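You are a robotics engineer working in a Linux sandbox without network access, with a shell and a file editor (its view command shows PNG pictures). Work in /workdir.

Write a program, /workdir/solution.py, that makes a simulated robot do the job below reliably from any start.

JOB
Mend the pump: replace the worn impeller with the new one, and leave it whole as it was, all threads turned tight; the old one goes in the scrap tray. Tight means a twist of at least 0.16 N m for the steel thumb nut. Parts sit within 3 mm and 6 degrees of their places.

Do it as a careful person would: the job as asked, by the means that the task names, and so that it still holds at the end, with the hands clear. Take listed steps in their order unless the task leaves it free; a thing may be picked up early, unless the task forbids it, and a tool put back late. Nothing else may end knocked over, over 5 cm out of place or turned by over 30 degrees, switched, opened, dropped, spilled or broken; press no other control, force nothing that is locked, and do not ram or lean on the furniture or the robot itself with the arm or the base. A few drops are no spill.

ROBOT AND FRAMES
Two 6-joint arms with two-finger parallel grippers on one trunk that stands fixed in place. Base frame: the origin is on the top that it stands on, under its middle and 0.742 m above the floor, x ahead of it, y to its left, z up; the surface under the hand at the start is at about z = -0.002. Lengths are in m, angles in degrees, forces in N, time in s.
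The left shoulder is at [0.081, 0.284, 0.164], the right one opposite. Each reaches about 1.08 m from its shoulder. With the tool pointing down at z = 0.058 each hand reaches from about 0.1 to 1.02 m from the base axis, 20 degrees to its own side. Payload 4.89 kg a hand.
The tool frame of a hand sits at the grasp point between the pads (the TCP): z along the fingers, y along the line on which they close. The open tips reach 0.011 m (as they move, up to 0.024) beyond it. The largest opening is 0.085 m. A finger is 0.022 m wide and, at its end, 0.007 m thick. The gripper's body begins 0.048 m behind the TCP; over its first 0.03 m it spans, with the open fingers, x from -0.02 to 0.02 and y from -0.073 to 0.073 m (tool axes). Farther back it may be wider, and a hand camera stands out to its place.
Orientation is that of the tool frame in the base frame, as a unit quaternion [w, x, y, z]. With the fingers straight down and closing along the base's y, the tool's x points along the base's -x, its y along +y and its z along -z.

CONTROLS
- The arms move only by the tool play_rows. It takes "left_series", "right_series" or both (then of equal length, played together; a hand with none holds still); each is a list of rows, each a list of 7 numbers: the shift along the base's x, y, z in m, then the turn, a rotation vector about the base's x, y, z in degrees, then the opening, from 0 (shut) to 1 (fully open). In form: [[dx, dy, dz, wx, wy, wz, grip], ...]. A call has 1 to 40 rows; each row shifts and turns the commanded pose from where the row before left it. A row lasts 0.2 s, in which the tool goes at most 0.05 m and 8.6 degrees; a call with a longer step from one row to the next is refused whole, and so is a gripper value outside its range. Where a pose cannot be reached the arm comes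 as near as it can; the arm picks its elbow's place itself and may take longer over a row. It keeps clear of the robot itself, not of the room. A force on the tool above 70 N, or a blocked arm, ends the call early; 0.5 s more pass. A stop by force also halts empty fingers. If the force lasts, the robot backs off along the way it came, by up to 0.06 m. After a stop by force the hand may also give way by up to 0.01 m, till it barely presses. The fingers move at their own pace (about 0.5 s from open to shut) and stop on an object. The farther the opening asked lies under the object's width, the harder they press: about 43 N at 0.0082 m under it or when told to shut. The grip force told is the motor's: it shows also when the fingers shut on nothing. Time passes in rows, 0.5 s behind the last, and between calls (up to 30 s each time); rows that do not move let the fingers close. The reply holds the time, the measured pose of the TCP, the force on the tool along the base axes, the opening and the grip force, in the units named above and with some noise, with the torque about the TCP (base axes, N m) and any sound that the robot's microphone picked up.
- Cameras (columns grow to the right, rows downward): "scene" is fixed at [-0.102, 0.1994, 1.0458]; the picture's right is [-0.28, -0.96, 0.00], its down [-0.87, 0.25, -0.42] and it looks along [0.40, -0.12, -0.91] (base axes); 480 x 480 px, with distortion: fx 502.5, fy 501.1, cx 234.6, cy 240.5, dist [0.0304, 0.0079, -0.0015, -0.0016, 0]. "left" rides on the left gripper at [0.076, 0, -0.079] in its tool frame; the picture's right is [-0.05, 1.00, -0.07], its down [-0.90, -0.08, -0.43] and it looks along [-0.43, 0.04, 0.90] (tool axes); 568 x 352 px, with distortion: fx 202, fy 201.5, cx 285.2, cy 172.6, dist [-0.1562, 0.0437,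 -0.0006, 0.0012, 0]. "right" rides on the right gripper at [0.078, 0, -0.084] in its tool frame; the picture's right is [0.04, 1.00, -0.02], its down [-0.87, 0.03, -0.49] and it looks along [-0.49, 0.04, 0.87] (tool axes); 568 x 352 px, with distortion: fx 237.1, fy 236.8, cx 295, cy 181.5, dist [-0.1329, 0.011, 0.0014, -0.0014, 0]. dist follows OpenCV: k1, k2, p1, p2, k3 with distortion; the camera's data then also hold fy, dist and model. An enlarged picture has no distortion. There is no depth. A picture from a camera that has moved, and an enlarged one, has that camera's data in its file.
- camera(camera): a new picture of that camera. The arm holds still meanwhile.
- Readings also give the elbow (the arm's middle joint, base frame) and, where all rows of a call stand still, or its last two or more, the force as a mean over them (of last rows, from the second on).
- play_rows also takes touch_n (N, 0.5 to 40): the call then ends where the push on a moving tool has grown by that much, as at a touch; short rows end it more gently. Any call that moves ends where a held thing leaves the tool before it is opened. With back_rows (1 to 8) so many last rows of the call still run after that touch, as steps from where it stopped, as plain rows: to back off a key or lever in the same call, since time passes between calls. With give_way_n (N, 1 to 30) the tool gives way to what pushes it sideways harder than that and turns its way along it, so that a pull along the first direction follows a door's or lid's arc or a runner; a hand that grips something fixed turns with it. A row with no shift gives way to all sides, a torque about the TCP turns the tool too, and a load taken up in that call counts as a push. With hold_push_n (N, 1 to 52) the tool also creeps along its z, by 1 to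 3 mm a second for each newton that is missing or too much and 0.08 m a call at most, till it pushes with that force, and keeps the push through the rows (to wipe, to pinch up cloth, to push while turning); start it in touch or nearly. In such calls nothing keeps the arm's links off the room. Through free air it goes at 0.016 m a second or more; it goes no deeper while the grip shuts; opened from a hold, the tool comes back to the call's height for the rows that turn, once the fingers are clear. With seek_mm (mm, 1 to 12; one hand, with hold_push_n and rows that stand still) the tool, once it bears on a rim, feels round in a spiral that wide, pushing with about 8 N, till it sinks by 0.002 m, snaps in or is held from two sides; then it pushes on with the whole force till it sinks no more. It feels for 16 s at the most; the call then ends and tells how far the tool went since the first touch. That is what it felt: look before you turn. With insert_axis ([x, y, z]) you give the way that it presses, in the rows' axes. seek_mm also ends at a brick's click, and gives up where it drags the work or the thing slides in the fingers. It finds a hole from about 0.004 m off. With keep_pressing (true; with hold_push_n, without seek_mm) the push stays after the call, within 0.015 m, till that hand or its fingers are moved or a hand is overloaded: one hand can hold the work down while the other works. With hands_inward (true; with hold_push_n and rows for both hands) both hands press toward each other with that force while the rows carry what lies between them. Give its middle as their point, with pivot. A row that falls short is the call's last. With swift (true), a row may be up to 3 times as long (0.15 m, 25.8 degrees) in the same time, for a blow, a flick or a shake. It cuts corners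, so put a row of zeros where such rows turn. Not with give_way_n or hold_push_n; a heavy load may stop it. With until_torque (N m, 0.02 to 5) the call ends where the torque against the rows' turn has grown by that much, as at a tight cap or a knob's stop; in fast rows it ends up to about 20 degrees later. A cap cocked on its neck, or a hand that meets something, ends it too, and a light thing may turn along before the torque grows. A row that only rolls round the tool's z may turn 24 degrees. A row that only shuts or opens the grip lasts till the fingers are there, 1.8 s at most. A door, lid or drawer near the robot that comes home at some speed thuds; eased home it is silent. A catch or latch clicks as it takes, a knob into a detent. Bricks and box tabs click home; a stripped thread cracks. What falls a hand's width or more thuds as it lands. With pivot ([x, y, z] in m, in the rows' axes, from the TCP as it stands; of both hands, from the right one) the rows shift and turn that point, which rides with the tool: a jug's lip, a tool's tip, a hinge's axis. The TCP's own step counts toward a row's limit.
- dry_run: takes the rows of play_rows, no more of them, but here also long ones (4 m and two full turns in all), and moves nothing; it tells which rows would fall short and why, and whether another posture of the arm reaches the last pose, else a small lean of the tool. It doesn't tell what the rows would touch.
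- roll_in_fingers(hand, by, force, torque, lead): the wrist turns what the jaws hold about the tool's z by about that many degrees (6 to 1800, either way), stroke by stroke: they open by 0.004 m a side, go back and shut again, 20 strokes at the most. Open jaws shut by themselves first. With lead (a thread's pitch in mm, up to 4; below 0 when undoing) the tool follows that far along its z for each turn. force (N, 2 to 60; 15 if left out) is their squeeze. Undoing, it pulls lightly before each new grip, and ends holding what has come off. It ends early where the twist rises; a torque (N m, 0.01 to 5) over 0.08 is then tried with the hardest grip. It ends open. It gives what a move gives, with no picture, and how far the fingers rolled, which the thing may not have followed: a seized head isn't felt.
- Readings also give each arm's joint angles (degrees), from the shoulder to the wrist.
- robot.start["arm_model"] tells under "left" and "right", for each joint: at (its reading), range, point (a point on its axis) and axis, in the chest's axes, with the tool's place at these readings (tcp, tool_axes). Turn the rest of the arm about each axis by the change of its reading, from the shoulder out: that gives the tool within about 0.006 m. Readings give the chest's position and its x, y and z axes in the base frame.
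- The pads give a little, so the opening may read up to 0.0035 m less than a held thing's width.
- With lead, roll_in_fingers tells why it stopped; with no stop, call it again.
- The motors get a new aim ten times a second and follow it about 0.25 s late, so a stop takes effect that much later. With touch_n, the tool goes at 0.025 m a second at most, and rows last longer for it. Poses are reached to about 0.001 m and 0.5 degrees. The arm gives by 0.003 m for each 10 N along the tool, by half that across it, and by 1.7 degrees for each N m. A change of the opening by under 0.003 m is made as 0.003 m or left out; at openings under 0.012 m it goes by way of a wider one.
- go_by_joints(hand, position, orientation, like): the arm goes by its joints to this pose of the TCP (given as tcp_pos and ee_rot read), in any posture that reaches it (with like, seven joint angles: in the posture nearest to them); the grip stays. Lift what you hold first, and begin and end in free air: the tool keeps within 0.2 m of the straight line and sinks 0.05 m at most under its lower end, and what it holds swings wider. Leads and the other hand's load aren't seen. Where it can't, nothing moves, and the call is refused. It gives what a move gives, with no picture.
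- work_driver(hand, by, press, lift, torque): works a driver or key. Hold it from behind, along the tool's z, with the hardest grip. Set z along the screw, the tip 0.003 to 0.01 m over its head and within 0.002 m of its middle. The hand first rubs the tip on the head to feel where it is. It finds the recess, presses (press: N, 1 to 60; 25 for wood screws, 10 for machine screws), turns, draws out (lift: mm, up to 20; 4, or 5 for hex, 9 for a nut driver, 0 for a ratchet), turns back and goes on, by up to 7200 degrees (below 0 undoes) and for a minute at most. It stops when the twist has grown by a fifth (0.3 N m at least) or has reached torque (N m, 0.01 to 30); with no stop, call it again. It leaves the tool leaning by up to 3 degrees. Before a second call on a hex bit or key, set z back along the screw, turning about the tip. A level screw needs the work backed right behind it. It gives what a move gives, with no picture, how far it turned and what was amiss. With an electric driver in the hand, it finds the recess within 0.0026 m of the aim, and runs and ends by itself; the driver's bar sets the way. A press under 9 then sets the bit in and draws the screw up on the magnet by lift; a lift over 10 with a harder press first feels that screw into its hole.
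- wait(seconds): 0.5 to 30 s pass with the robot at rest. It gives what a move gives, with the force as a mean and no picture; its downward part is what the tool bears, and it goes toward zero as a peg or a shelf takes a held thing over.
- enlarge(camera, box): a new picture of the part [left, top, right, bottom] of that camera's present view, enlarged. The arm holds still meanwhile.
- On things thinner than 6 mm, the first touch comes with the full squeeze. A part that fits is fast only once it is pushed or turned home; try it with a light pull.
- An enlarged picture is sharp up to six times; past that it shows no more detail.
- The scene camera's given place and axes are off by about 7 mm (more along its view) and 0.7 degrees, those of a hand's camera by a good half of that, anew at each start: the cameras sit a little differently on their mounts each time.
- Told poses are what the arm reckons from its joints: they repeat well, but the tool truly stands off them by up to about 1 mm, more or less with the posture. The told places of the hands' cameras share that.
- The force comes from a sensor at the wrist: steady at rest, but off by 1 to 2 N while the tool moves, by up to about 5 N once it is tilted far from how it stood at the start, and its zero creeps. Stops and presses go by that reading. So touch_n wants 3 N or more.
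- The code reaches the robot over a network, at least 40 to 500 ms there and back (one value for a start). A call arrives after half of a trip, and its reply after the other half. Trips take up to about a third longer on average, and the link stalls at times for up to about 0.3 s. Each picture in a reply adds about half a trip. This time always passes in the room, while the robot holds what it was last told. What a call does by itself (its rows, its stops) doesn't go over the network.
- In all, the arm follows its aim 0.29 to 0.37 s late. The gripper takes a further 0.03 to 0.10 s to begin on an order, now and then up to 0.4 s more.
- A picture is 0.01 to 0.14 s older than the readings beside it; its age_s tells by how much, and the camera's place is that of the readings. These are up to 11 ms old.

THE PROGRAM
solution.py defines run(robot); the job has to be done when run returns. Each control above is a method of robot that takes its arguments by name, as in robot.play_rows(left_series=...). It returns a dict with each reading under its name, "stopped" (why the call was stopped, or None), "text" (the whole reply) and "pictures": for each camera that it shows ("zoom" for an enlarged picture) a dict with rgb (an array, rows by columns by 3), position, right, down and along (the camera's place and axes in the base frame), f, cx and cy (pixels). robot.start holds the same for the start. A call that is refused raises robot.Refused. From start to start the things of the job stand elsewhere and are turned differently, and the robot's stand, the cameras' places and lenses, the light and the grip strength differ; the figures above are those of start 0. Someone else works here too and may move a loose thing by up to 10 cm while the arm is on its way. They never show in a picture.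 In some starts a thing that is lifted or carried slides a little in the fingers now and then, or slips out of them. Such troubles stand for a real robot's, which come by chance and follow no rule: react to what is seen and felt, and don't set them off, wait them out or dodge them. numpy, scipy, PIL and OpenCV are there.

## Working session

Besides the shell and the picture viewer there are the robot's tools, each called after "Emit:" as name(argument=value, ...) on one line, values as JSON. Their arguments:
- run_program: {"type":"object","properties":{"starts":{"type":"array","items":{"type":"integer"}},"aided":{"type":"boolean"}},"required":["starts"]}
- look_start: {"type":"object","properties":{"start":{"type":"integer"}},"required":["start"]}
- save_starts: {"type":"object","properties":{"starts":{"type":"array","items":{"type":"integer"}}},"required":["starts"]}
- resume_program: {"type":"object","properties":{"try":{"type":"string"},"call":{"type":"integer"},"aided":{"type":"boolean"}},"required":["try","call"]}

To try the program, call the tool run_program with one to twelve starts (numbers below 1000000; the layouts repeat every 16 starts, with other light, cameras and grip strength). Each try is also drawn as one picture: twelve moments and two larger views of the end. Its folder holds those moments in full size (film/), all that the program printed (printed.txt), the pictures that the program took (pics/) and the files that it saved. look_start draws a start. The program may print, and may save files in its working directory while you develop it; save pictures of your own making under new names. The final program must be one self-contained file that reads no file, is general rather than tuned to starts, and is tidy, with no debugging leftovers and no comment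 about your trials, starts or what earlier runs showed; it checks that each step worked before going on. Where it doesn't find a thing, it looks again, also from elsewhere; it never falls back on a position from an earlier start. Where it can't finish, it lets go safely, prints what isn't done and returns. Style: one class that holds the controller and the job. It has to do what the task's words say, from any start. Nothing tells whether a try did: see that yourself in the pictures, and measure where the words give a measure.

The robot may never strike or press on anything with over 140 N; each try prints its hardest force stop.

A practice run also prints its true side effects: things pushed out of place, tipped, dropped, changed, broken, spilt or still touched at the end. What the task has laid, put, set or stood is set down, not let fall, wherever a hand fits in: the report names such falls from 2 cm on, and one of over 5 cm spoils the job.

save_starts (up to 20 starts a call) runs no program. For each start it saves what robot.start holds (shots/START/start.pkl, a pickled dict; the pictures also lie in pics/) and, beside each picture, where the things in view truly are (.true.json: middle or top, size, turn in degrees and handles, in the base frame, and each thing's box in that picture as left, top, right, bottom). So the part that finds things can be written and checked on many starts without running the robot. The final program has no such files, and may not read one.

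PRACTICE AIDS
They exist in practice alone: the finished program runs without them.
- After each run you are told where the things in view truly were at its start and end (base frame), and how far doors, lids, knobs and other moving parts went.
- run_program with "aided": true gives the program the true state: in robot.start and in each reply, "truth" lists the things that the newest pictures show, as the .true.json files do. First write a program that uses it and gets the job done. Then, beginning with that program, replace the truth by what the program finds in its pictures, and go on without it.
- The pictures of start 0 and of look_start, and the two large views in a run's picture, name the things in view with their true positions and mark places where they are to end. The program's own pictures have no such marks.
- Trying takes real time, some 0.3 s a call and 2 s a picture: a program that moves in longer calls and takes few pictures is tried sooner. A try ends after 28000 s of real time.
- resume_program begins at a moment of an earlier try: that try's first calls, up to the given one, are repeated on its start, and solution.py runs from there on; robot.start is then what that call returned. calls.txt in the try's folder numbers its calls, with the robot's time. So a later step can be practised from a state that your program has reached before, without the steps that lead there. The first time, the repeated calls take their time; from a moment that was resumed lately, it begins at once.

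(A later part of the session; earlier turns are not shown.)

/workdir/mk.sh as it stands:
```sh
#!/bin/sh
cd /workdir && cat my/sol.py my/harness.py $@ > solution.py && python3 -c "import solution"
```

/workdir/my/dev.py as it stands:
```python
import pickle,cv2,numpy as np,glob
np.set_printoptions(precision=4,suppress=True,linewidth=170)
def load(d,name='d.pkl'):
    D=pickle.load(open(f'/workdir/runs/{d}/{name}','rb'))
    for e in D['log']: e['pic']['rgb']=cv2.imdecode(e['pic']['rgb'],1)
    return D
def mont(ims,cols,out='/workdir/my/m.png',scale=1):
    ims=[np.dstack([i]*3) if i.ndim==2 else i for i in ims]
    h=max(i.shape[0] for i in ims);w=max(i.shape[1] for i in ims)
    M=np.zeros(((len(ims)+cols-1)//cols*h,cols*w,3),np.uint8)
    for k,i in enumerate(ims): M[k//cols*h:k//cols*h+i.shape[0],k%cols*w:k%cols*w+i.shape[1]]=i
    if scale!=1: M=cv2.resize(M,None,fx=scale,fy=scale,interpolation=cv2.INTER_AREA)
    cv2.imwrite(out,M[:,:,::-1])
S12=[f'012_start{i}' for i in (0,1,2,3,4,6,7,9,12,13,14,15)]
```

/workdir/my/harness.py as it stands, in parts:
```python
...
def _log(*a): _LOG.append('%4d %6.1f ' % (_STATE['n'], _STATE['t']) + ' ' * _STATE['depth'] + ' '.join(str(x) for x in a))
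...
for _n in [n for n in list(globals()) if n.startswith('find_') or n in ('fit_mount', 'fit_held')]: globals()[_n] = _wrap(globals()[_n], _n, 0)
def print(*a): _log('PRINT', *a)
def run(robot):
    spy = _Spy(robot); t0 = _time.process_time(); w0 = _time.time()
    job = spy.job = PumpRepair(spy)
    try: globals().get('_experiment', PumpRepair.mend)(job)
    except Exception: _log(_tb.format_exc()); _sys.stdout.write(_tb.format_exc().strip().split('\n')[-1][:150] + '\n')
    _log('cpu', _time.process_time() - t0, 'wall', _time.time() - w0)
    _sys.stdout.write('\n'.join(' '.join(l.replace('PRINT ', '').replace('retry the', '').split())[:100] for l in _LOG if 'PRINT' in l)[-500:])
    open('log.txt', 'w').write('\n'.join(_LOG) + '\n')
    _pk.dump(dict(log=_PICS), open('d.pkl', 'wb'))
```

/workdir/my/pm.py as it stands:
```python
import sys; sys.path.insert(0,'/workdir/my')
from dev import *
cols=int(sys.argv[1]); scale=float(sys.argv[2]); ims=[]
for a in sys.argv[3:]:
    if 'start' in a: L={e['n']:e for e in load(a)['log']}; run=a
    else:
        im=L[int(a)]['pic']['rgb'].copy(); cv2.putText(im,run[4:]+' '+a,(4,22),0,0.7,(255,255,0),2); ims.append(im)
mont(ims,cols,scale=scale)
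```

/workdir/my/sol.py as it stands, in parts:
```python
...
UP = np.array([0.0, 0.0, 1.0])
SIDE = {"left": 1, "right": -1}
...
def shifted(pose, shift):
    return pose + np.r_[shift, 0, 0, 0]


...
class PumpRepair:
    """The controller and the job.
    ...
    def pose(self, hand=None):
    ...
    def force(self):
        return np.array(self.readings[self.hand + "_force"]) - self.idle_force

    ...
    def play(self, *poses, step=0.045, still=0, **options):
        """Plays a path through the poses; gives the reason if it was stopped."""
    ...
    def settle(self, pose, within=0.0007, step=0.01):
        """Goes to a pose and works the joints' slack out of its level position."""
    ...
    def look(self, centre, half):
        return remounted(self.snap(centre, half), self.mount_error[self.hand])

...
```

```bash
cd /workdir; ./lg 017_start4 250 280 330 | grep -v "play 1 "; ./lg 017_start4 290 312 330 | grep -E "TRUE|hold_push|touch"; echo; ./lg 017_start0 1 999 260 | awk '/> fit_cap/{f=1} f' | grep -v "play 1 " | tail -42 | head -30
```

```text
 251 713.4 . play 3 [0.2473 -0.1808 0.0181 299.2315] F [-1.0, -0.7, 1.5] Tz 0.0 o 0.0555 g 0.0 
 252 713.4 < find_face <face s0.77 f0.90 z1.0308 [0.247 -0.1804 0.0105]>
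 252 713.4 < find_vanes (0.5344, 25.5000)
 253 715.2 . play 2 [0.2473 -0.1807 0.0185 299.0747] F [-0.1, -1.1, 2.0] Tz 0.0 o 0.0447 g 42.5 
 254 715.2 TRUE new impeller (0.247, -0.181, 0.004) 149.0 0 rel [-0.3 -0.3 -14.5]
 254 715.2 < find_face <face s0.74 f0.92 z1.0286 [0.247 -0.1808 0.0109]>
 254 715.2 < find_vanes (0.5250, 25.5000)
 255 716.7 . play 3 [0.247 -0.1808 0.0381 299.0747] F [-0.6, -0.7, 0.5] Tz -0.02 o 0.0447 g 42.2 
 255 716.7 < pick_up <new impeller hand [0.2472 -0.1809 0.0109] y29.0>
 255 716.7 < fetch True <new impeller hand [0.2472 -0.1809 0.0109] y29.0>
 255 716.7 > slip_over <new impeller hand [0.2472 -0.1809 0.0109] y29.0>, 0.1120, (236.1713, 296.1713, 176.1713, 356.1713), 22
 257 720.0 . play 12 [0.1721 -0.08 0.1337 236.4618] F [-0.2, -0.3, 1.2] Tz 0.01 o 0.0447 g 42.1 
 257 720.0 > still_square <new impeller hand [0.2472 -0.1809 0.0109] y29.0>
 259 720.9 TRUE new impeller (0.172, -0.08, 0.119) 86.0 0 rel [-0.2 0.2 -14.9]
 259 720.9 < find_face <face s0.73 f0.84 z1.0238 [0.1722 -0.08 0.1263]>
 259 720.9 < find_vanes (0.4309, 22.5000)
 259 720.9 < still_square True <new impeller hand [0.2472 -0.1809 0.0109] y29.0>
 260 722.6 . play 4 [0.1725 -0.0797 0.1235 236.617 ] F [-1.3, -0.7, 1.4] Tz 0.0 o 0.0447 g 42.1 
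 269 731.1 . play 3 [0.1732 -0.0792 0.1231 236.0506] F [-0.8, -0.4, 0.8] Tz 0.01 o 0.0447 g 42.0 
 270 733.6 . play 40 {'touch_n': 5} [0.1728 -0.0796 0.1188 236.0506] F [-0.7, -0.9, 1.7] Tz 0.01 o 0.0447 g 41.9 ['stopped in row 9: touch']
 271 739.3 . play 10 {'hold_push_n': 22, 'seek_mm': 3} [0.1739 -0.0797 0.1178 236.2056] F [-0.4, -0.7, 2.0] Tz 0.02 o 0.0447 g 42.6 ['the right tool went since the first touch: [0.0009, -0.0001, -0.0011]', 'stopped in row 10: it sank and bears again, or is held from two sides']
 272 740.6 . play 3 [0.1738 -0.0797 0.1178 236.2056] F [-0.8, -0.7, 1.1] Tz 0.0 o 0.0447 g 42.3 
 273 742.7 . play 7 [0.1731 -0.0796 0.1311 236.0506] F [-0.8, -0.5, 0.6] Tz -0.02 o 0.0447 g 42.8 
 273 742.7 > put_aside 
 273 742.7 > parking <new impeller hand [0.2472 -0.1809 0.0109] y29.0>, False
 274 742.7 < parking [0.27 -0.2701 0.0184 210. 0. 0. ] <new impeller hand [0.2472 -0.1809 0.0109] y29.0>
 274 742.7 > set_down [0.27 -0.2701 0.0184 210. 0. 0. ], bench
 275 746.3 . play 13 [0.2694 -0.27 0.0645 210.1583] F [-0.9, -0.3, 1.2] Tz 0.01 o 0.0447 g 42.3 
 276 748.8 . play 9 {'touch_n': 5} [0.2695 -0.2698 0.0304 210.1583] F [-0.8, 0.2, 0.6] Tz 0.0 o 0.0447 g 42.6 
 277 752.4 . play 20 {'touch_n': 4} [0.2705 -0.2695 0.0187 210.1583] F [-0.4, -0.8, 0.9] Tz -0.01 o 0.0447 g 42.2 ['stopped in row 15: touch']
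 278 753.7 . play 2 [0.2698 -0.2703 0.0185 210.1583] F [-0.5, -0.1, 1.5] Tz 0.01 o 0.0555 g 0.1 
 279 755.0 . play 3 [0.2689 -0.2711 0.0476 210.1583] F [-0.6, -0.1, 0.5] Tz -0.01 o 0.0555 g 0.0 
 279 755.0 !! slip_over LookupError('the new impeller does not go on')
 279 755.0 !! fit_impeller LookupError('the new impeller does not go on')
 279 755.0 PRINT retry the new impeller does not go on
 279 755.0 > fit_impeller <new impeller bench [0.2705 -0.2694 0.011 ] y-59.9>
 279 755.0 > fetch <new impeller bench [0.2705 -0.2694 0.011 ] y-59.9>
 279 755.0 > find <new impeller bench [0.2705 -0.2694 0.011 ] y-59.9>
 279 755.0 > sight <new impeller bench [0.2705 -0.2694 0.011 ] y-59.9>
 301 783.7 TRUE new impeller (0.173, -0.079, 0.118) 25.0 0 rel [-0.2 0. -15.3]
 304 789.2 . play 40 {'touch_n': 5} [0.1733 -0.0791 0.1191 235.9495] F [-0.3, -0.5, 2.0] Tz 0.0 o 0.0447 g 42.4 ['stopped in row 10: touch']
 305 795.8 . play 10 {'hold_push_n': 22, 'seek_mm': 3} [0.1724 -0.0797 0.1167 236.3067] F [0.2, 0.5, -0.9] Tz 0.02 o 0.0447 g 42.5 ['the right tool went since the first touch: [-0.0008, -0.0007, -0.002]', 'stopped in row 10: it sank and bears again, or is held from two sides']
 310 805.5 . play 9 {'touch_n': 5} [0.2697 -0.2693 0.0318 210.0178] F [-0.4, -1.4, 1.4] Tz 0.0 o 0.0447 g 42.4 
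 311 809.0 . play 20 {'touch_n': 4} [0.2698 -0.2692 0.0197 210.0178] F [-0.8, -1.3, 1.5] Tz -0.01 o 0.0447 g 42.9 ['stopped in row 15: touch']

 274 768.4 . play 16 [0.33 0.0313 0.1617 329.9822] F [-0.3, 0.5, 0.0] Tz 0.02 o 0.0083 g 0.2 
 275 768.4 TRUE new impeller (0.187, 0.055, 0.077) -153.0 0 rel [-143. 23.7 -84.7]
 275 768.4 TRUE shaft cap (0.33, 0.03, 0.005) -120.0 0 rel [0. -1.3 -156.7]
 275 768.4 < find_face <face s0.94 f0.97 z1.0184 [0.3307 0.0303 0.0105]>
 277 772.8 . play 16 [0.3307 0.0305 0.1613 240.1581] F [-0.3, 0.4, 0.0] Tz 0.01 o 0.0083 g 0.0 
 278 772.8 < find_face <face s0.94 f0.95 z1.0183 [0.3301 0.0301 0.0105]>
 278 772.8 < sight True <shaft cap bench [0.3303 0.0305 0.0093] y-29.8>
 278 772.8 < find <shaft cap bench [0.3303 0.0305 0.0093] y-29.8>
 278 772.8 > pick_up <shaft cap bench [0.3303 0.0305 0.0093] y-29.8>
 280 775.9 . play 8 [0.3298 0.0304 0.0672 210.269 ] F [0.2, -0.2, 0.2] Tz 0.02 o 0.0245 g 0.0 
 281 779.1 . play 12 {'touch_n': 5} [0.3296 0.0301 0.0228 210.269 ] F [0.0, 0.3, 0.2] Tz 0.01 o 0.0245 g 0.1 
 285 783.4 . play 3 [0.3299 0.0309 0.022 210.269 ] F [0.2, 0.3, 0.5] Tz 0.0 o 0.0245 g 0.1 
 286 783.4 < find_face <face s0.84 f0.72 z1.0178 [0.3303 0.0304 0.0093]>
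 287 785.0 . play 2 [0.3299 0.031 0.0223 210.269 ] F [-0.3, 0.4, 1.8] Tz 0.02 o 0.0148 g 43.1 
 288 786.4 . play 3 [0.3306 0.031 0.0417 210.269 ] F [-0.2, 0.5, -0.5] Tz -0.01 o 0.0148 g 43.1 
 288 786.4 < pick_up <shaft cap hand [0.3304 0.0304 0.0093] y-29.8>
 288 786.4 < fetch True <shaft cap hand [0.3304 0.0304 0.0093] y-29.8>
 288 786.4 > slip_over <shaft cap hand [0.3304 0.0304 0.0093] y-29.8>, 0.1053, (237.4322, 297.4322, 177.4322, 357.4322), 12
 290 789.6 . play 11 [0.1859 0.0551 0.1323 237.4861] F [0.3, 0.8, 0.4] Tz 0.03 o 0.0148 g 42.2 
 290 789.6 > still_square <shaft cap hand [0.3304 0.0304 0.0093] y-29.8>
 290 789.6 < still_square True <shaft cap hand [0.3304 0.0304 0.0093] y-29.8>
 291 791.1 . play 4 [0.1859 0.0548 0.1224 237.4861] F [0.1, 0.5, 0.4] Tz 0.01 o 0.0148 g 42.7 
 304 804.0 . play 3 [0.1859 0.0559 0.1222 237.4861] F [0.0, 0.1, -0.2] Tz 0.01 o 0.0148 g 43.0 
 305 806.8 . play 20 {'touch_n': 5} [0.1863 0.0557 0.1172 237.4861] F [-0.1, 0.4, 1.0] Tz 0.01 o 0.0148 g 42.6 ['stopped in row 10: touch']
 306 809.7 . play 10 {'hold_push_n': 12, 'seek_mm': 3} [0.1868 0.0556 0.1103 236.974 ] F [-0.1, 0.4, 1.7] Tz 0.03 o 0.0148 g 42.3 ['the right tool went since the first touch: [0.0005, -0.0004, -0.0068]', 'stopped in row 10: it sank and bears again, or is held 
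 307 811.1 . play 3 [0.1868 0.0556 0.1103 236.974 ] F [-0.1, 0.1, 0.9] Tz 0.02 o 0.0148 g 42.8 
 308 813.0 . play 12 {'touch_n': 12} [0.1869 0.0556 0.1103 236.974 ] F [0.2, 0.8, 1.4] Tz 0.03 o 0.0148 g 42.9 ['stopped in row 6: touch']
 309 814.4 . play 3 [0.1869 0.0557 0.1103 236.974 ] F [-0.6, 0.6, 1.0] Tz 0.03 o 0.0148 g 42.9 
 309 814.4 < slip_over <shaft cap hand [0.3304 0.0304 0.0093] y-29.8>
 310 815.7 . play 2 [0.1869 0.0556 0.1103 236.974 ] F [-0.2, 0.7, 0.8] Tz 0.02 o 0.0245 g 0.0 
```

```bash
cd /workdir; grep -E "TRUE (new|worn) imp|hold_push" runs/017_start4/log.txt | cut -c1-250 | sed 's/   */ /g'; for s in 0 1 11; do echo $s;  grep -E "TRUE (new|worn) imp|hold_push|TRUE (pump|drain|motor)" runs/017_start$s/log.txt | cut -c1-250 | sed 's/   */ /g'; done; python3 my/pm.py 3 0.8 017_start4 252 254 259 017_start1 305
```

```text
 3 7.0 TRUE new impeller (0.247, -0.181, 0.004) 148.0 0 rel [ -97.7 118.5 -359.2]
 7 11.3 TRUE worn impeller (0.173, -0.079, 0.08) -94.0 0 rel [ -1.3 23.4 -300.7]
 215 675.4 TRUE worn impeller (0.173, -0.08, 0.08) -94.0 0 rel [ 0.1 -0.4 -15.6]
 238 694.3 TRUE worn impeller (0.012, -0.208, 0.008) -65.0 0 rel [ -0.4 -2.1 -49.3]
 254 715.2 TRUE new impeller (0.247, -0.181, 0.004) 149.0 0 rel [ -0.3 -0.3 -14.5]
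 259 720.9 TRUE new impeller (0.172, -0.08, 0.119) 86.0 0 rel [ -0.2 0.2 -14.9]
 271 739.3 . play 10 {'hold_push_n': 22, 'seek_mm': 3} [ 0.1739 -0.0797 0.1178 236.2056] F [-0.4, -0.7, 2.0] Tz 0.02 o 0.0447 g 42.6 ['the right tool went since the first touch: [0.0009, -0.0001, -0.0011]', 'stopped in row 10: it sank and b
 282 760.3 TRUE new impeller (0.27, -0.27, 0.004) 60.0 0 rel [ 4.2 -7.5 -170.4]
 301 783.7 TRUE new impeller (0.173, -0.079, 0.118) 25.0 0 rel [ -0.2 0. -15.3]
 305 795.8 . play 10 {'hold_push_n': 22, 'seek_mm': 3} [ 0.1724 -0.0797 0.1167 236.3067] F [0.2, 0.5, -0.9] Tz 0.02 o 0.0447 g 42.5 ['the right tool went since the first touch: [-0.0008, -0.0007, -0.002]', 'stopped in row 10: it sank and be
 316 817.0 TRUE new impeller (0.27, -0.269, 0.004) -1.0 0 rel [ 4.8 -7.3 -170.9]
 332 837.5 TRUE new impeller (0.173, -0.08, 0.118) -34.0 0 rel [ 0.7 0.2 -15. ]
 348 861.5 . play 10 {'hold_push_n': 22, 'seek_mm': 3} [ 0.1722 -0.08 0.1175 236.617 ] F [-0.2, 0.1, 1.6] Tz 0.0 o 0.0447 g 42.7 ['the right tool went since the first touch: [-0.0009, -0.0003, -0.0012]', 'stopped in row 10: it sank and be
 359 882.6 TRUE new impeller (0.27, -0.27, 0.004) -60.0 0 rel [ 5.2 -8.7 -170.7]
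 370 897.0 TRUE new impeller (0.269, -0.269, 0.004) -60.0 0 rel [ -0.3 -0.1 -14. ]
 375 902.9 TRUE new impeller (0.172, -0.079, 0.118) -93.0 0 rel [ -0.1 -0.4 -14.2]
 391 926.0 . play 10 {'hold_push_n': 22, 'seek_mm': 3} [ 0.1731 -0.0784 0.1166 236.3608] F [-0.6, -0.1, 1.4] Tz -0.01 o 0.046 g 42.5 ['the right tool went since the first touch: [0.0011, 0.0002, -0.0026]', 'stopped in row 10: it sank and be
 402 947.0 TRUE new impeller (0.269, -0.27, 0.004) -120.0 0 rel [ 4. -7.8 -170.5]
 418 966.7 TRUE new impeller (0.174, -0.079, 0.119) -154.0 0 rel [ 0.3 -0.6 -14.2]
 423 979.4 . play 10 {'hold_push_n': 22, 'seek_mm': 3} [ 0.1732 -0.0782 0.1171 236.0506] F [-0.6, -1.0, 2.3] Tz 0.0 o 0.046 g 42.2 ['the right tool went since the first touch: [0.0002, 0.0006, -0.0005]', 'stopped in row 10: it sank and bear
0
 3 6.1 TRUE new impeller (0.278, 0.082, 0.005) -20.0 0 rel [ -63.2 386.6 -362.8]
 3 6.1 TRUE pump housing (0.188, 0.055, 0.1) -93.0 0 rel [-153.2 359.6 -267.8]
 3 6.1 TRUE worn impeller (0.187, 0.055, 0.077) -93.0 0 rel [-154.2 359.6 -290.8]
 201 632.5 TRUE pump housing (0.226, 0.24, 0.033) -90.0 0 rel [ 39.3 185.2 -60.3]
 209 650.4 TRUE worn impeller (0.106, -0.167, 0.009) -55.0 0 rel [ 1.5 1.6 -45.5]
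 224 673.5 TRUE new impeller (0.278, 0.081, 0.005) -20.0 0 rel [ -5.9 -1.6 -18.3]
 234 693.7 TRUE new impeller (0.121, -0.061, 0.005) -120.0 0 rel [ 0.3 -1.3 -156.8]
 245 708.3 TRUE new impeller (0.12, -0.061, 0.005) -120.0 0 rel [ -0.3 -0.4 -16.1]
 250 714.1 TRUE new impeller (0.187, 0.055, 0.114) -152.0 0 rel [ 0. 0.1 -15.5]
 257 733.7 . play 10 {'hold_push_n': 22, 'seek_mm': 3} [ 0.1874 0.0553 0.0929 237.2301] F [-0.5, 1.6, 0.1] Tz 0.02 o 0.0423 g 42.8 ['the right tool went since the first touch: [0.0002, 0.0004, -0.0219]', 'stopped in row 10: it sank and bea
 268 755.8 . play 20 {'hold_push_n': 48} [ 0.1869 0.0553 0.108 237.2301] F [-5.5, -11.9, 46.6] Tz 0.01 o 0.0092 g 2.5 
 275 768.4 TRUE new impeller (0.187, 0.055, 0.077) -153.0 0 rel [-143. 23.7 -84.7]
 306 809.7 . play 10 {'hold_push_n': 12, 'seek_mm': 3} [ 0.1868 0.0556 0.1103 236.974 ] F [-0.1, 0.4, 1.7] Tz 0.03 o 0.0148 g 42.3 ['the right tool went since the first touch: [0.0005, -0.0004, -0.0068]', 'stopped in row 10: it sank and be
 317 830.6 . play 20 {'hold_push_n': 52} [ 0.1875 0.0558 0.1213 237.6417] F [-5.5, -8.8, 51.6] Tz 0.05 o 0.0 g 10.3 ['heard: snap']
1
 3 7.1 TRUE new impeller (0.348, 0.12, 0.004) 42.0 0 rel [ 3.8 420.7 -360.2]
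 3 7.1 TRUE pump housing (0.189, 0.136, 0.1) -93.0 0 rel [-155.2 436.7 -264.2]
 3 7.1 TRUE worn impeller (0.188, 0.136, 0.077) -93.0 0 rel [-156.2 436.7 -287.2]
 275 742.3 TRUE pump housing (0.212, -0.044, 0.033) -91.0 0 rel [ 24.3 -179.3 -60.8]
 285 760.9 TRUE worn impeller (0.065, -0.141, 0.008) -175.0 0 rel [ 0.7 -1.1 -45.8]
 300 780.1 TRUE new impeller (0.348, 0.119, 0.004) 42.0 0 rel [ 0.8 -0.2 -16.5]
 305 786.2 TRUE new impeller (0.188, 0.137, 0.114) 27.0 0 rel [ 0.1 0.1 -16.7]
 315 807.4 . play 10 {'hold_push_n': 22, 'seek_mm': 3} [ 0.1874 0.136 0.0935 116.9127] F [1.3, -0.1, 0.3] Tz 0.03 o 0.0429 g 32.6 ['the left tool went since the first touch: [-0.0006, 0.0001, -0.0224]', 'stopped in row 10: it sank and bea
 326 829.1 . play 20 {'hold_push_n': 48} [ 0.1879 0.1352 0.1085 116.815 ] F [-8.6, 7.2, 47.9] Tz 0.02 o 0.0057 g 7.1 
11
 3 6.6 TRUE new impeller (0.281, -0.077, 0.003) 47.0 0 rel [ -65.9 224.6 -360.8]
 3 6.6 TRUE pump housing (0.166, 0.029, 0.1) -85.0 0 rel [-180.9 330.6 -263.8]
 3 6.6 TRUE worn impeller (0.166, 0.029, 0.077) -85.0 0 rel [-180.9 330.6 -286.8]
 219 704.9 TRUE pump housing (0.27, 0.18, 0.032) -90.0 0 rel [104.3 151.3 -61.1]
 242 725.4 TRUE worn impeller (0.033, -0.231, 0.007) -65.0 0 rel [ -0.7 -1.4 -52.8]
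 261 750.5 TRUE new impeller (0.166, 0.028, 0.111) 35.0 0 rel [ 0.4 0.3 -21.4]
 266 762.9 . play 10 {'hold_push_n': 22, 'seek_mm': 3} [ 0.1658 0.0291 0.0979 244.6788] F [0.7, 1.4, 1.2] Tz -0.01 o 0.0436 g 38.5 ['the right tool went since the first touch: [-0.0001, -0.0001, -0.0227]', 'stopped in row 10: it sank and b
 277 785.1 . play 20 {'hold_push_n': 48} [ 0.1664 0.0297 0.1084 244.9336] F [-3.8, -7.7, 47.7] Tz -0.02 o 0.0064 g 1.2 
 284 798.3 TRUE new impeller (0.166, 0.029, 0.077) 35.0 0 rel [-55.4 125.9 -88.8]
 305 832.5 . play 10 {'hold_push_n': 12, 'seek_mm': 3} [ 0.1655 0.0284 0.1105 244.5819] F [1.1, 0.9, 1.0] Tz 0.0 o 0.0156 g 38.8 ['the right tool went since the first touch: [-0.0004, -0.0008, 0.0002]', 'stopped in row 10: it sank and bear
 316 853.7 . play 20 {'hold_push_n': 52} [ 0.1661 0.0293 0.122 245.0918] F [-3.0, -10.2, 52.1] Tz -0.01 o 0.0 g 28.8 ['heard: snap']
```

View /workdir/my/m.png

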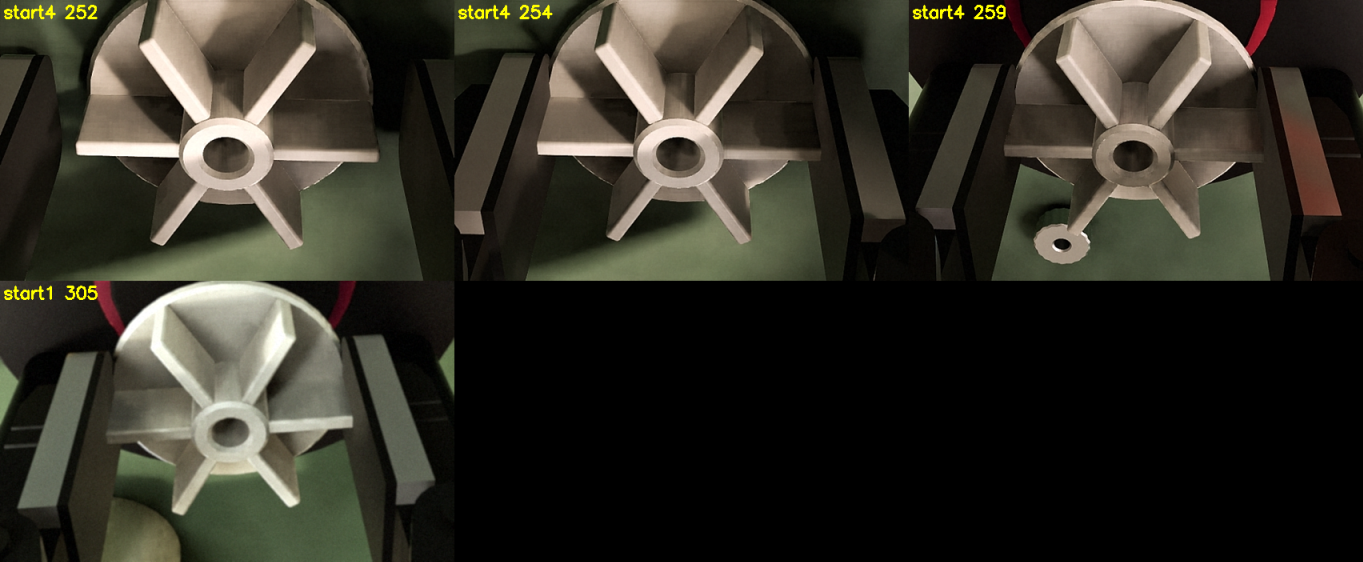

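```bash
cd /workdir; ./lg 017_start4 257 271 200 | grep -E "play|TRUE"; grep -E "measure_pump|calibrate|fit_mount" runs/017_start4/log.txt | tail -4 | cut -c1-300; grep -n "pull_off" runs/017_start4/log.txt | cut -c1-200
cat > my/x_probe.py <<'EOF'
def _experiment(job):
    job.hand = "right"; job.jaws["right"] = 0
    p0 = job.pose(); c = np.array([0.1726, -0.0795])
    for dx, dy in ((0, 0), (0.0006, 0), (-0.0006, 0), (0, 0.0006), (0, -0.0006)):
        p = p0.copy(); p[:2] = c + (dx, dy); p[2] = 0.1215; p[4:] = 0
        job.settle(p, 0.0003, step=0.003)
        _log("TRY", dx, dy)
        for k in range(12):
            job.play(shifted(job.aim["right"], -UP * 0.0012), still=2)
            _log("   ", (job.pose()[:3] * 1e3).round(1), job.pose()[4:].round(2), job.force().round(1), job.readings["right_wrist_torque"])
            if job.force()[2] > 35: break
        job.look(job.pose()[:3] - UP * 0.012, 0.03)
        job.play(p, step=0.002)
EOF
./mk.sh my/x_probe.py
```

```text
 257 720.0 . play 12 [0.1721 -0.08 0.1337 236.4618] F [-0.2, -0.3, 1.2] Tz 0.01 o 0.0447 g 42.1 
 258 720.9 . play 1 [0.1722 -0.0802 0.1339 236.617 ] F [-0.1, -0.5, 1.3] Tz 0.01 o 0.0447 g 42.7 
 259 720.9 TRUE new impeller (0.172, -0.08, 0.119) 86.0 0 rel [-0.2 0.2 -14.9]
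 260 722.6 . play 4 [0.1725 -0.0797 0.1235 236.617 ] F [-1.3, -0.7, 1.4] Tz 0.0 o 0.0447 g 42.1 
 261 723.5 . play 1 [0.1725 -0.0797 0.1235 236.0506] F [-0.8, -0.4, 1.2] Tz 0.0 o 0.0447 g 42.5 
 262 724.4 . play 1 [0.1734 -0.079 0.1235 236.0506] F [-0.7, -0.4, 1.7] Tz -0.01 o 0.0447 g 42.0 
 263 725.3 . play 1 [0.1734 -0.079 0.1235 236.0506] F [-1.0, -0.3, 1.7] Tz -0.01 o 0.0447 g 42.2 
 264 726.2 . play 1 [0.1733 -0.0805 0.1231 236.0506] F [-1.0, -0.4, 1.4] Tz -0.01 o 0.0447 g 42.6 
 265 727.1 . play 1 [0.1733 -0.0789 0.1231 236.0506] F [-0.2, -0.3, 0.8] Tz -0.01 o 0.0447 g 41.6 
 266 728.0 . play 1 [0.1727 -0.0798 0.123 236.617 ] F [-0.5, -0.5, 0.7] Tz -0.01 o 0.0447 g 42.8 
 267 728.9 . play 1 [0.1733 -0.0791 0.1231 236.0506] F [-0.7, -0.2, 0.5] Tz 0.01 o 0.0447 g 42.1 
 268 729.9 . play 1 [0.1732 -0.0792 0.1231 236.0506] F [-0.9, -0.4, 0.3] Tz 0.01 o 0.0447 g 42.0 
 269 731.1 . play 3 [0.1732 -0.0792 0.1231 236.0506] F [-0.8, -0.4, 0.8] Tz 0.01 o 0.0447 g 42.0 
 270 733.6 . play 40 {'touch_n': 5} [0.1728 -0.0796 0.1188 236.0506] F [-0.7, -0.9, 1.7] Tz 0.01 o 0.0447 g 41.9 ['stopped in row 9: touch']
 271 739.3 . play 10 {'hold_push_n': 22, 'seek_mm': 3} [0.1739 -0.0797 0.1178 236.2056] F [-0.4, -0.7, 2.0] Tz 0.02 o 0.0447 g 42.6 ['the right tool went since the first touch: [0.0009, -0.0001, -0.00
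  83   80.6    < fit_mount ([-0.0008  0.0018  0.0022  0.0035  0.0096  0.0046], [[ 0.1484 -0.029   0.1275] [ 0.1417 -0.1259  0.1258] [ 0.229  -0.0829  0.1273]], 0.0000)
  88   84.0    < fit_mount ([-0.0007  0.002   0.002   0.0039  0.0092  0.0046], [[ 0.1483 -0.029   0.1276] [ 0.1417 -0.1259  0.1261] [ 0.229  -0.083   0.1276]], 0.0000)
  93   87.5    < fit_mount ([-0.0006  0.0019  0.002   0.0038  0.009   0.0042], [[ 0.1483 -0.029   0.1276] [ 0.1418 -0.1259  0.1261] [ 0.229  -0.083   0.1275]], 0.0001)
  99   97.3  < measure_pump <housing pump [ 0.1731 -0.0795  0.1411] y-3.8>
218: 164  610.5   > pull_off <housing pump [ 0.1731 -0.0795  0.1411] y-3.8>
227: 172  625.9   < pull_off  <housing hand [ 0.173  -0.0793  0.1411] y-3.8>
241: 179  638.7   > pull_off <shaft cap pump [ 0.173  -0.0793  0.1013] y-3.8>
248: 186  652.2   < pull_off  <shaft cap hand [ 0.173  -0.0793  0.1013] y-3.8>
277: 208  663.9   > pull_off <worn impeller pump [ 0.173  -0.0793  0.087 ] y-3.8>
288: 216  680.5   < pull_off  <worn impeller hand [ 0.173  -0.0793  0.087 ] y-3.8>
```

Emit:
resume_program(try="017_start4", call=269, aided=true)

```text
start 4: the program crashed; ended at 442 s after 0 calls; force stops 0; side effects: none; picture: runs/018_start4/film.png
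truly, at the start (base frame, m): new impeller middle [0.219, -0.209, 0.004], turned -141.0 degrees; pump housing middle [0.174, -0.08, 0.112], turned -94.0 degrees; steel thumb nut middle [0.233, -0.084, 0.13], turned -92.0 degrees; steel thumb nut middle [0.147, -0.025, 0.129], turned -179.0 degrees; steel thumb nut middle [0.14, -0.129, 0.128], turned -94.0 degrees; scrap top [0.012, -0.21, 0.0], turned -94.0 degrees; leaflet middle [0.433, -0.144, 0.121], turned -92.0 degrees
truly, at the end (base frame, m): new impeller middle [0.219, -0.209, 0.004], turned -141.0 degrees; pump housing middle [0.174, -0.08, 0.112], turned -94.0 degrees; steel thumb nut middle [0.233, -0.084, 0.13], turned -92.0 degrees; steel thumb nut middle [0.147, -0.025, 0.135], turned 133.0 degrees; steel thumb nut middle [0.14, -0.129, 0.128], turned -94.0 degrees; scrap top [0.012, -0.21, 0.0], turned -94.0 degrees
Traceback (most recent call last):
  File "solution.py", line 1310, in run
    job = spy.job = PumpRepair(spy)
                    ~~~~~~~~~~^^^^^
  File "solution.py", line 431, in __init__
    self.lens = {hand: in_frame(robot.start["pictures"][hand], self.aim[hand][:3], axes_of(self.aim[hand]))
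                                ~~~~~~~~~~~~~~~~~~~~~~~^^^^^^
KeyError: 'left'
```

```bash
cd /workdir; sed -n 312,316p runs/017_start1/calls.txt | cut -c1-150; python3 - <<'EOF'
s=open('my/harness.py').read()
s=s.replace("""    job = spy.job = PumpRepair(spy)
""","""    if 'arm_model' not in spy.start or not all(h in spy.start.get('pictures', {}) for h in SIDE):
        s0 = _pk.load(open('/workdir/shots/0/start.pkl', 'rb')); spy.start = dict(s0, **{k: v for k, v in robot.start.items() if k != 'pictures'})
    job = spy.job = PumpRepair(spy)
""")
s=s.replace("def print(*a):","""_att = PumpRepair.attempt
def _attempt(job, step, *a):
    _SAVED[_STATE['n']] = _pk.dumps({k: v for k, v in vars(job).items() if k not in ('robot', 'views', 'readings')})
    return _att(job, step, *a)
PumpRepair.attempt = _attempt; _SAVED = {}
def _restore(job, run, n):
    d = _pk.load(open(f'/workdir/runs/{run}/d.pkl', 'rb')); vars(job).update(_pk.loads(d['saved'][n])); _STATE['n'] = n
def print(*a):""")
s=s.replace("dict(log=_PICS)","dict(log=_PICS, saved=_SAVED)")
open('my/harness.py','w').write(s)
s=open('my/x_probe.py').read()
s=s.replace('"right"','"left"').replace('right_','left_').replace('[0.1726, -0.0795]','[0.1876, 0.1359]').replace('0.1215','0.1195').replace("range(12)","range(12 if dx or dy else 40)").replace("0.0006","0.0009")
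open('my/x_probe.py','w').write(s)
EOF
ls shots/0; ./mk.sh my/x_probe.py
```

```text
312 793.9 s play_rows
313 795.2 s play_rows
314 797.8 s play_rows
315 807.4 s play_rows
316 808.7 s play_rows
pics
start.pkl
```

Emit:
resume_program(try="017_start1", call=313, aided=true)

```text
start 1: the program ran to its end; ended at 958 s after 127 calls; force stops 0; side effects: dp impeller is still touched; picture: runs/019_start1/film.png
truly, at the start (base frame, m): new impeller middle [0.348, 0.12, 0.004], turned 42.0 degrees; pump housing middle [0.189, 0.136, 0.1], turned -93.0 degrees; shaft cap middle [0.188, 0.136, 0.092], turned -93.0 degrees; steel thumb nut middle [0.242, 0.132, 0.114], turned -93.0 degrees; steel thumb nut middle [0.164, 0.184, 0.114], turned -93.0 degrees; steel thumb nut middle [0.159, 0.091, 0.114], turned -93.0 degrees; worn impeller middle [0.188, 0.136, 0.077], turned -93.0 degrees; scrap top [0.055, -0.148, 0.001], turned -54.0 degrees; leaflet middle [0.525, 0.164, 0.139], turned -96.0 degrees
truly, at the end (base frame, m): new impeller middle [0.188, 0.135, 0.103], turned 27.0 degrees; pump housing middle [0.212, -0.044, 0.033], turned -91.0 degrees; shaft cap middle [0.255, 0.24, 0.003], turned -149.0 degrees; steel thumb nut middle [0.318, 0.061, 0.003], turned 58.0 degrees; steel thumb nut middle [0.262, 0.299, 0.003], turned 165.0 degrees; steel thumb nut middle [0.318, 0.196, 0.003], turned 89.0 degrees; worn impeller middle [0.065, -0.141, 0.008], turned -175.0 degrees; scrap top [0.055, -0.148, 0.001], turned -54.0 degrees; leaflet middle [0.525, 0.164, 0.139], turned -96.0 degrees; scrap tray middle [0.055, -0.148, 0.012], turned -54.0 degrees
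```

```bash
cd /workdir; ./lg 019_start1 0 999 150 | grep -v "\. play" | cut -d' ' -f2,4- | head -90
```

```text
11 TRY 0 0
12 [187.7 135.8 117.9] [0.29 -0.18] [1. 0.1 -0.5] [0.03, 0.22, 0.02]
13 [187.7 135.9 117.1] [0.29 -0.18] [0.9 0.3 0.7] [0.0, 0.22, 0.02]
14 [187.7 135.9 117.1] [0.29 -0.18] [-0.2 0.6 2.8] [0.04, 0.12, 0.02]
15 [187.7 135.8 116.8] [0.29 -0.18] [-0.3 1. 5.1] [0.01, 0.15, 0.02]
16 [187.9 135.7 116.3] [0.29 -0.18] [-0.5 1.8 7.9] [-0.03, 0.22, 0.02]
17 [187.9 135.6 115.6] [0.29 -0.18] [-1. 2.3 10.4] [0.0, 0.26, 0.02]
18 [187.8 135.6 114.2] [0.23 -0.28] [-1. 0.3 10.5] [0.02, 0.21, 0.02]
19 [187.9 135.4 113.4] [0.29 -0.18] [-2.4 2.9 11.1] [0.04, 0.24, 0.03]
20 [187.8 135.7 112.3] [0.14 -0.22] [-1. 0.3 10.3] [0.02, 0.25, 0.03]
21 [188.2 135.7 111. ] [0.14 -0.22] [-0.9 0.4 10.5] [-0.03, 0.24, 0.02]
22 [188.1 135.6 109.9] [0.29 -0.18] [-1.8 2.5 10.7] [0.06, 0.28, 0.02]
23 [188. 135.8 108.8] [0.23 -0.28] [-1.2 -0.1 10.5] [0.0, 0.2, 0.02]
24 [187.7 135.7 107.2] [0.29 -0.18] [-2.4 2.4 10.6] [-0.02, 0.14, 0.02]
25 [187.9 135.5 106.4] [0.29 -0.18] [-2.2 2.9 10.7] [-0.03, 0.17, 0.02]
26 [187.9 135.5 104.7] [0.29 -0.18] [-2.4 2.3 10.7] [0.05, 0.13, 0.02]
27 [187.9 135.6 103.7] [0.29 -0.18] [-2.3 1.7 10.7] [0.11, 0.12, 0.02]
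28 [188.1 135.5 102.9] [0.29 -0.18] [-2.1 1.8 10.6] [0.09, 0.13, 0.01]
29 [187.7 135.5 101.2] [0.29 -0.18] [-2.6 1.7 11.3] [0.12, 0.03, 0.02]
30 [187.7 135.6 100.1] [0.29 -0.18] [-2.1 2.2 10.8] [0.07, 0.14, 0.02]
31 [188. 135.5 98.7] [0.29 -0.18] [-2.6 2.2 11. ] [0.09, 0.12, 0.02]
32 [188. 135.7 98.3] [0.14 -0.22] [-2.3 -0.2 10.9] [0.07, 0.07, 0.01]
33 [187.9 135.4 96.9] [0.29 -0.18] [-3.2 2.5 11.1] [0.1, 0.1, 0.02]
34 [188. 135.5 95.6] [0.29 -0.18] [-2. 0.2 10.6] [0.06, 0.13, 0.02]
35 [187.8 135.5 94.3] [0.29 -0.18] [-2.3 2.1 10.7] [0.09, 0.17, 0.01]
36 [187.8 135.6 93.8] [0.14 -0.22] [-2.1 0.4 12.6] [0.0, 0.1, 0.01]
37 [187.8 135.5 93.8] [0.2 -0.12] [-3.3 4.4 14.6] [-0.03, 0.16, 0.0]
38 [188. 135.4 93.6] [0.26 -0.02] [-5.3 5.3 19.5] [-0.02, 0.07, -0.14]
39 [188. 135.4 93.4] [0.1 -0.06] [-5.4 2.8 23.4] [0.21, -0.36, -0.09]
40 [188. 135.4 93.3] [0.1 -0.06] [-2.3 4.4 24.9] [-0.14, 0.62, 0.2]
41 [188. 135.3 93.2] [0.1 -0.06] [-5.5 2.8 28.3] [0.38, -0.32, 0.22]
42 [188. 135.3 93.2] [0.04 -0.16] [-6.7 2.7 31.2] [0.43, -0.4, 0.23]
43 [187.8 135.5 93.1] [0.1 -0.06] [-6.1 5.9 35.7] [0.09, 0.3, 0.23]
44 TRUE new impeller (0.189, 0.135, 0.077) 27.0 0 rel [1.2 -0.5 -16.1]
44 TRUE pump housing (0.212, -0.044, 0.033) -91.0 0 rel [24.2 -179.5 -60.1]
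44 TRUE shaft cap (0.255, 0.24, 0.003) -149.0 0 rel [67.2 104.5 -90.1]
44 TRUE nut (0.318, 0.061, 0.003) 58.0 0 rel [130.2 -74.5 -90.1]
44 TRUE nut (0.262, 0.299, 0.003) 165.0 180 rel [74.2 163.5 -90.1]
44 TRUE nut (0.318, 0.196, 0.003) 89.0 0 rel [130.2 60.5 -90.1]
44 TRUE worn impeller (0.065, -0.141, 0.008) -175.0 0 rel [-122.8 -276.5 -85.1]
44 TRUE scrap tray (0.055, -0.148, 0.012) -54.0 0 rel [-132.8 -283.5 -81.1]
47 TRY 0.0009 0
48 [188.4 136.2 120.1] [0.1 -0.06] [0.5 -0.1 0.4] [-0.09, 0.06, 0.01]
49 [188.4 136.2 119.2] [0.1 -0.06] [0.1 0.1 0.5] [-0.12, -0.02, 0.01]
50 [188.4 136.3 118.1] [0.1 -0.06] [0.8 0.2 1.1] [-0.14, 0.09, 0.0]
51 [188.3 136.3 117. ] [0.1 -0.06] [0.7 0.3 0.7] [-0.17, 0.08, 0.01]
52 [188.2 136.2 116.8] [0.1 -0.06] [-0.5 -0.2 3.3] [-0.11, 0.07, 0.0]
53 [188.1 136.2 116.8] [0.1 -0.06] [-0.7 1.2 7.3] [-0.12, 0.1, 0.01]
54 [188.1 136.1 116.8] [0.1 -0.06] [-1.6 1.9 9.8] [-0.15, 0.08, 0.0]
55 [188.3 135.8 115.3] [0.1 -0.06] [-1.8 1.4 11.3] [-0.12, 0.15, 0.01]
56 [188.3 135.7 114.8] [0.1 -0.06] [-2.2 2.2 11.5] [-0.1, 0.15, 0.0]
57 [188.3 135.6 113.9] [0.1 -0.06] [-2.6 2.7 12.9] [-0.08, 0.19, 0.01]
58 [188.3 135.6 113.9] [0.06 0.1 ] [-5.8 2.2 16. ] [-0.05, 0.28, 0.0]
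59 [188.3 135.6 113.9] [0.06 0.1 ] [-6.5 2.4 18.6] [-0.01, 0.29, 0.0]
60 TRUE new impeller (0.189, 0.135, 0.097) 27.0 0 rel [0.7 -0.6 -16.9]
64 TRY -0.0009 0
65 [186.8 135.7 117.8] [0.1 -0.06] [0.2 0.1 0.2] [-0.04, 0.17, 0.01]
66 [186.7 135.8 117.2] [0.04 -0.16] [0.6 -0.1 0.7] [-0.03, 0.12, 0.02]
67 [186.9 135.8 117. ] [0.04 -0.16] [1.1 0.3 2.3] [-0.03, 0.15, 0.02]
68 [186.9 135.8 117. ] [0.04 -0.16] [-0.1 0.9 5.8] [0.01, 0.19, 0.02]
69 [187.3 135.6 116.3] [0.04 -0.16] [-0.3 1.5 6.4] [-0.1, 0.1, 0.02]
70 [187.4 135.8 115.9] [-0.02 -0.26] [-1. -0.3 9.7] [-0.06, 0.05, 0.02]
71 [187.3 135.8 115.1] [-0.08 -0.35] [1.4 0.9 9.6] [-0.07, 0.07, 0.02]
72 [187.3 135.7 113.7] [-0.08 -0.35] [2. 1. 10.] [-0.08, 0.18, 0.02]
73 [187.4 135.8 112.6] [-0.02 -0.26] [-0.1 0.3 10.7] [-0.13, 0.18, 0.02]
74 [187.5 136. 111.4] [-0.08 -0.35] [2.1 0.5 10.1] [-0.09, 0.13, 0.01]
75 [187.4 135.9 110.1] [-0.02 -0.26] [0. 0. 9.8] [-0.13, 0.12, 0.01]
76 [187.5 135.5 108.7] [0.08 -0.32] [0.5 2.3 10.3] [-0.01, 0.0, 0.02]
77 TRUE new impeller (0.188, 0.135, 0.092) 27.0 0 rel [0.5 -0.5 -16.7]
85 TRY 0 0.0009
86 [187.7 137.2 118.1] [0.04 -0.16] [0.5 0.1 0.7] [-0.1, 0.13, 0.01]
87 [187.6 137. 117.5] [0.04 -0.16] [0.3 -0.7 1.9] [-0.14, 0.05, 0.02]
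88 [187.7 136.7 117.1] [-0.06 -0.1 ] [0.6 -1.4 3.2] [-0.12, 0.09, 0.02]
89 [187.7 136.5 117. ] [0.04 -0.16] [-0.8 -0.2 6.4] [-0.14, 0.06, 0.02]
90 [187.6 136.2 116.1] [0.04 -0.16] [-0.9 0.1 7.4] [-0.15, 0.05, 0.02]
91 [187.6 136.2 115.7] [-0.12 -0.2 ] [-1.2 -1.7 10.4] [-0.11, 0.05, 0.02]
92 [187.8 136.3 115. ] [-0.12 -0.2 ] [-1.6 -1.5 10.6] [-0.15, 0.04, 0.01]
93 [187.8 136.2 113.3] [-0.12 -0.2 ] [-1.6 -1.2 10.9] [-0.17, 0.04, 0.02]
94 [188. 136.2 112. ] [-0.12 -0.2 ] [-1.6 -1.9 11. ] [-0.1, 0.01, 0.02]
95 [188. 136.3 111.4] [-0.12 -0.2 ] [-1.6 -1.9 10.8] [-0.13, -0.01, 0.02]
96 [187.9 136.4 109.9] [-0.12 -0.2 ] [-0.3 -2.7 10.3] [-0.05, 0.12, 0.02]
97 [187.8 136.1 108.3] [-0.12 -0.2 ] [-0.3 -2.5 10. ] [-0.17, 0.16, 0.01]
98 TRUE new impeller (0.188, 0.136, 0.092) 27.0 0 rel [0.2 -0.1 -16.3]
113 TRY 0 -0.0009
114 [187.8 134.7 117.8] [0.1 -0.06] [0.4 0.5 0.1] [-0.14, 0.11, 0.03]
115 [187.8 135. 117.2] [0.1 -0.06] [0.2 0.7 1.5] [-0.07, 0.09, 0.02]
116 [187.8 135.2 117. ] [0.1 -0.06] [-0.2 2. 3.5] [-0.12, 0.14, 0.02]
117 [187.8 135.2 117. ] [0.1 -0.06] [-0.6 1.9 6.4] [-0.1, 0.17, 0.02]
118 [187.8 135.2 117. ] [0.1 -0.06] [-1.8 2.6 9.2] [-0.07, 0.1, 0.02]
119 [188. 135.2 115.2] [0.2 -0.12] [-1.5 3.9 10.6] [-0.12, 0.16, 0.02]
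```

```bash
cd /workdir; grep -E "TRUE|> (find|sight|pick_up|survey)|PRINT" runs/017_start6/log.txt | cut -c1-150 | sed 's/   */ /g' | tail -32 | head -22; python3 my/pm.py 3 0.8 017_start6 7 9 11
```

```text
 12 18.0 TRUE worn impeller (0.201, 0.099, 0.075) -95.0 0 rel [ 28.6 20.3 -318.6]
 93 96.5 > sight <housing pump [0.2007 0.0992 0.133 ] y0.0>
 100 108.5 > find <new impeller unseen [0.2007 0.0992 0.0807] y-4.9>
 100 108.5 > sight <new impeller lost [0.129 0.039 0.0097] y-4.9>, 0.0160
 120 310.2 TRUE steel thumb nut (0.179, 0.146, 0.121) 54.0 1 rel [ 0.2 -0.3 -16.7]
 141 504.3 TRUE steel thumb nut (0.256, -0.017, 0.003) -44.0 0 rel [ 85.4 -73.2 -134.9]
 141 504.3 TRUE steel thumb nut (0.171, 0.056, 0.122) 44.0 0 rel [ 0.4 -0.2 -15.9]
 162 697.4 TRUE steel thumb nut (0.253, 0.094, 0.122) 115.0 0 rel [ 0.9 -0.2 -17.2]
 162 697.4 TRUE steel thumb nut (0.195, -0.033, 0.003) -73.0 0 rel [ -57.1 -127.2 -136.2]
 177 723.6 TRUE steel thumb nut (0.317, 0.165, 0.003) 87.0 0 rel [ 116.4 65.9 -128.7]
 208 780.1 TRUE pump housing (0.255, 0.27, 0.031) -90.0 0 rel [ 54.3 170.8 -59.2]
 216 797.3 TRUE worn impeller (0.106, -0.12, 0.008) -60.0 0 rel [ 0.1 0.3 -48.7]
 216 797.3 > find <new impeller bench [0.1294 0.0402 0.0107] y13.5>
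 216 797.3 > sight <new impeller bench [0.1294 0.0402 0.0107] y13.5>
 222 806.0 > pick_up <new impeller bench [0.1293 0.0402 0.0109] y13.0>
 224 812.3 PRINT retry the new impeller is out of reach
 224 812.3 > find <new impeller bench [0.1293 0.0402 0.0109] y13.0>
 224 812.3 > sight <new impeller bench [0.1293 0.0402 0.0109] y13.0>
 230 823.2 > pick_up <new impeller bench [0.1291 0.0406 0.0107] y13.0>
 231 831.0 PRINT retry the new impeller is out of reach
 231 831.0 > find <new impeller bench [0.1291 0.0406 0.0107] y13.0>
 231 831.0 > sight <new impeller bench [0.1291 0.0406 0.0107] y13.0>Traceback (most recent call last):
  File "/workdir/my/pm.py", line 7, in <module>
    im=L[int(a)]['pic']['rgb'].copy(); cv2.putText(im,run[4:]+' '+a,(4,22),0,0.7,(255,255,0),2); ims.append(im)
       ~^^^^^^^^
KeyError: 7
```

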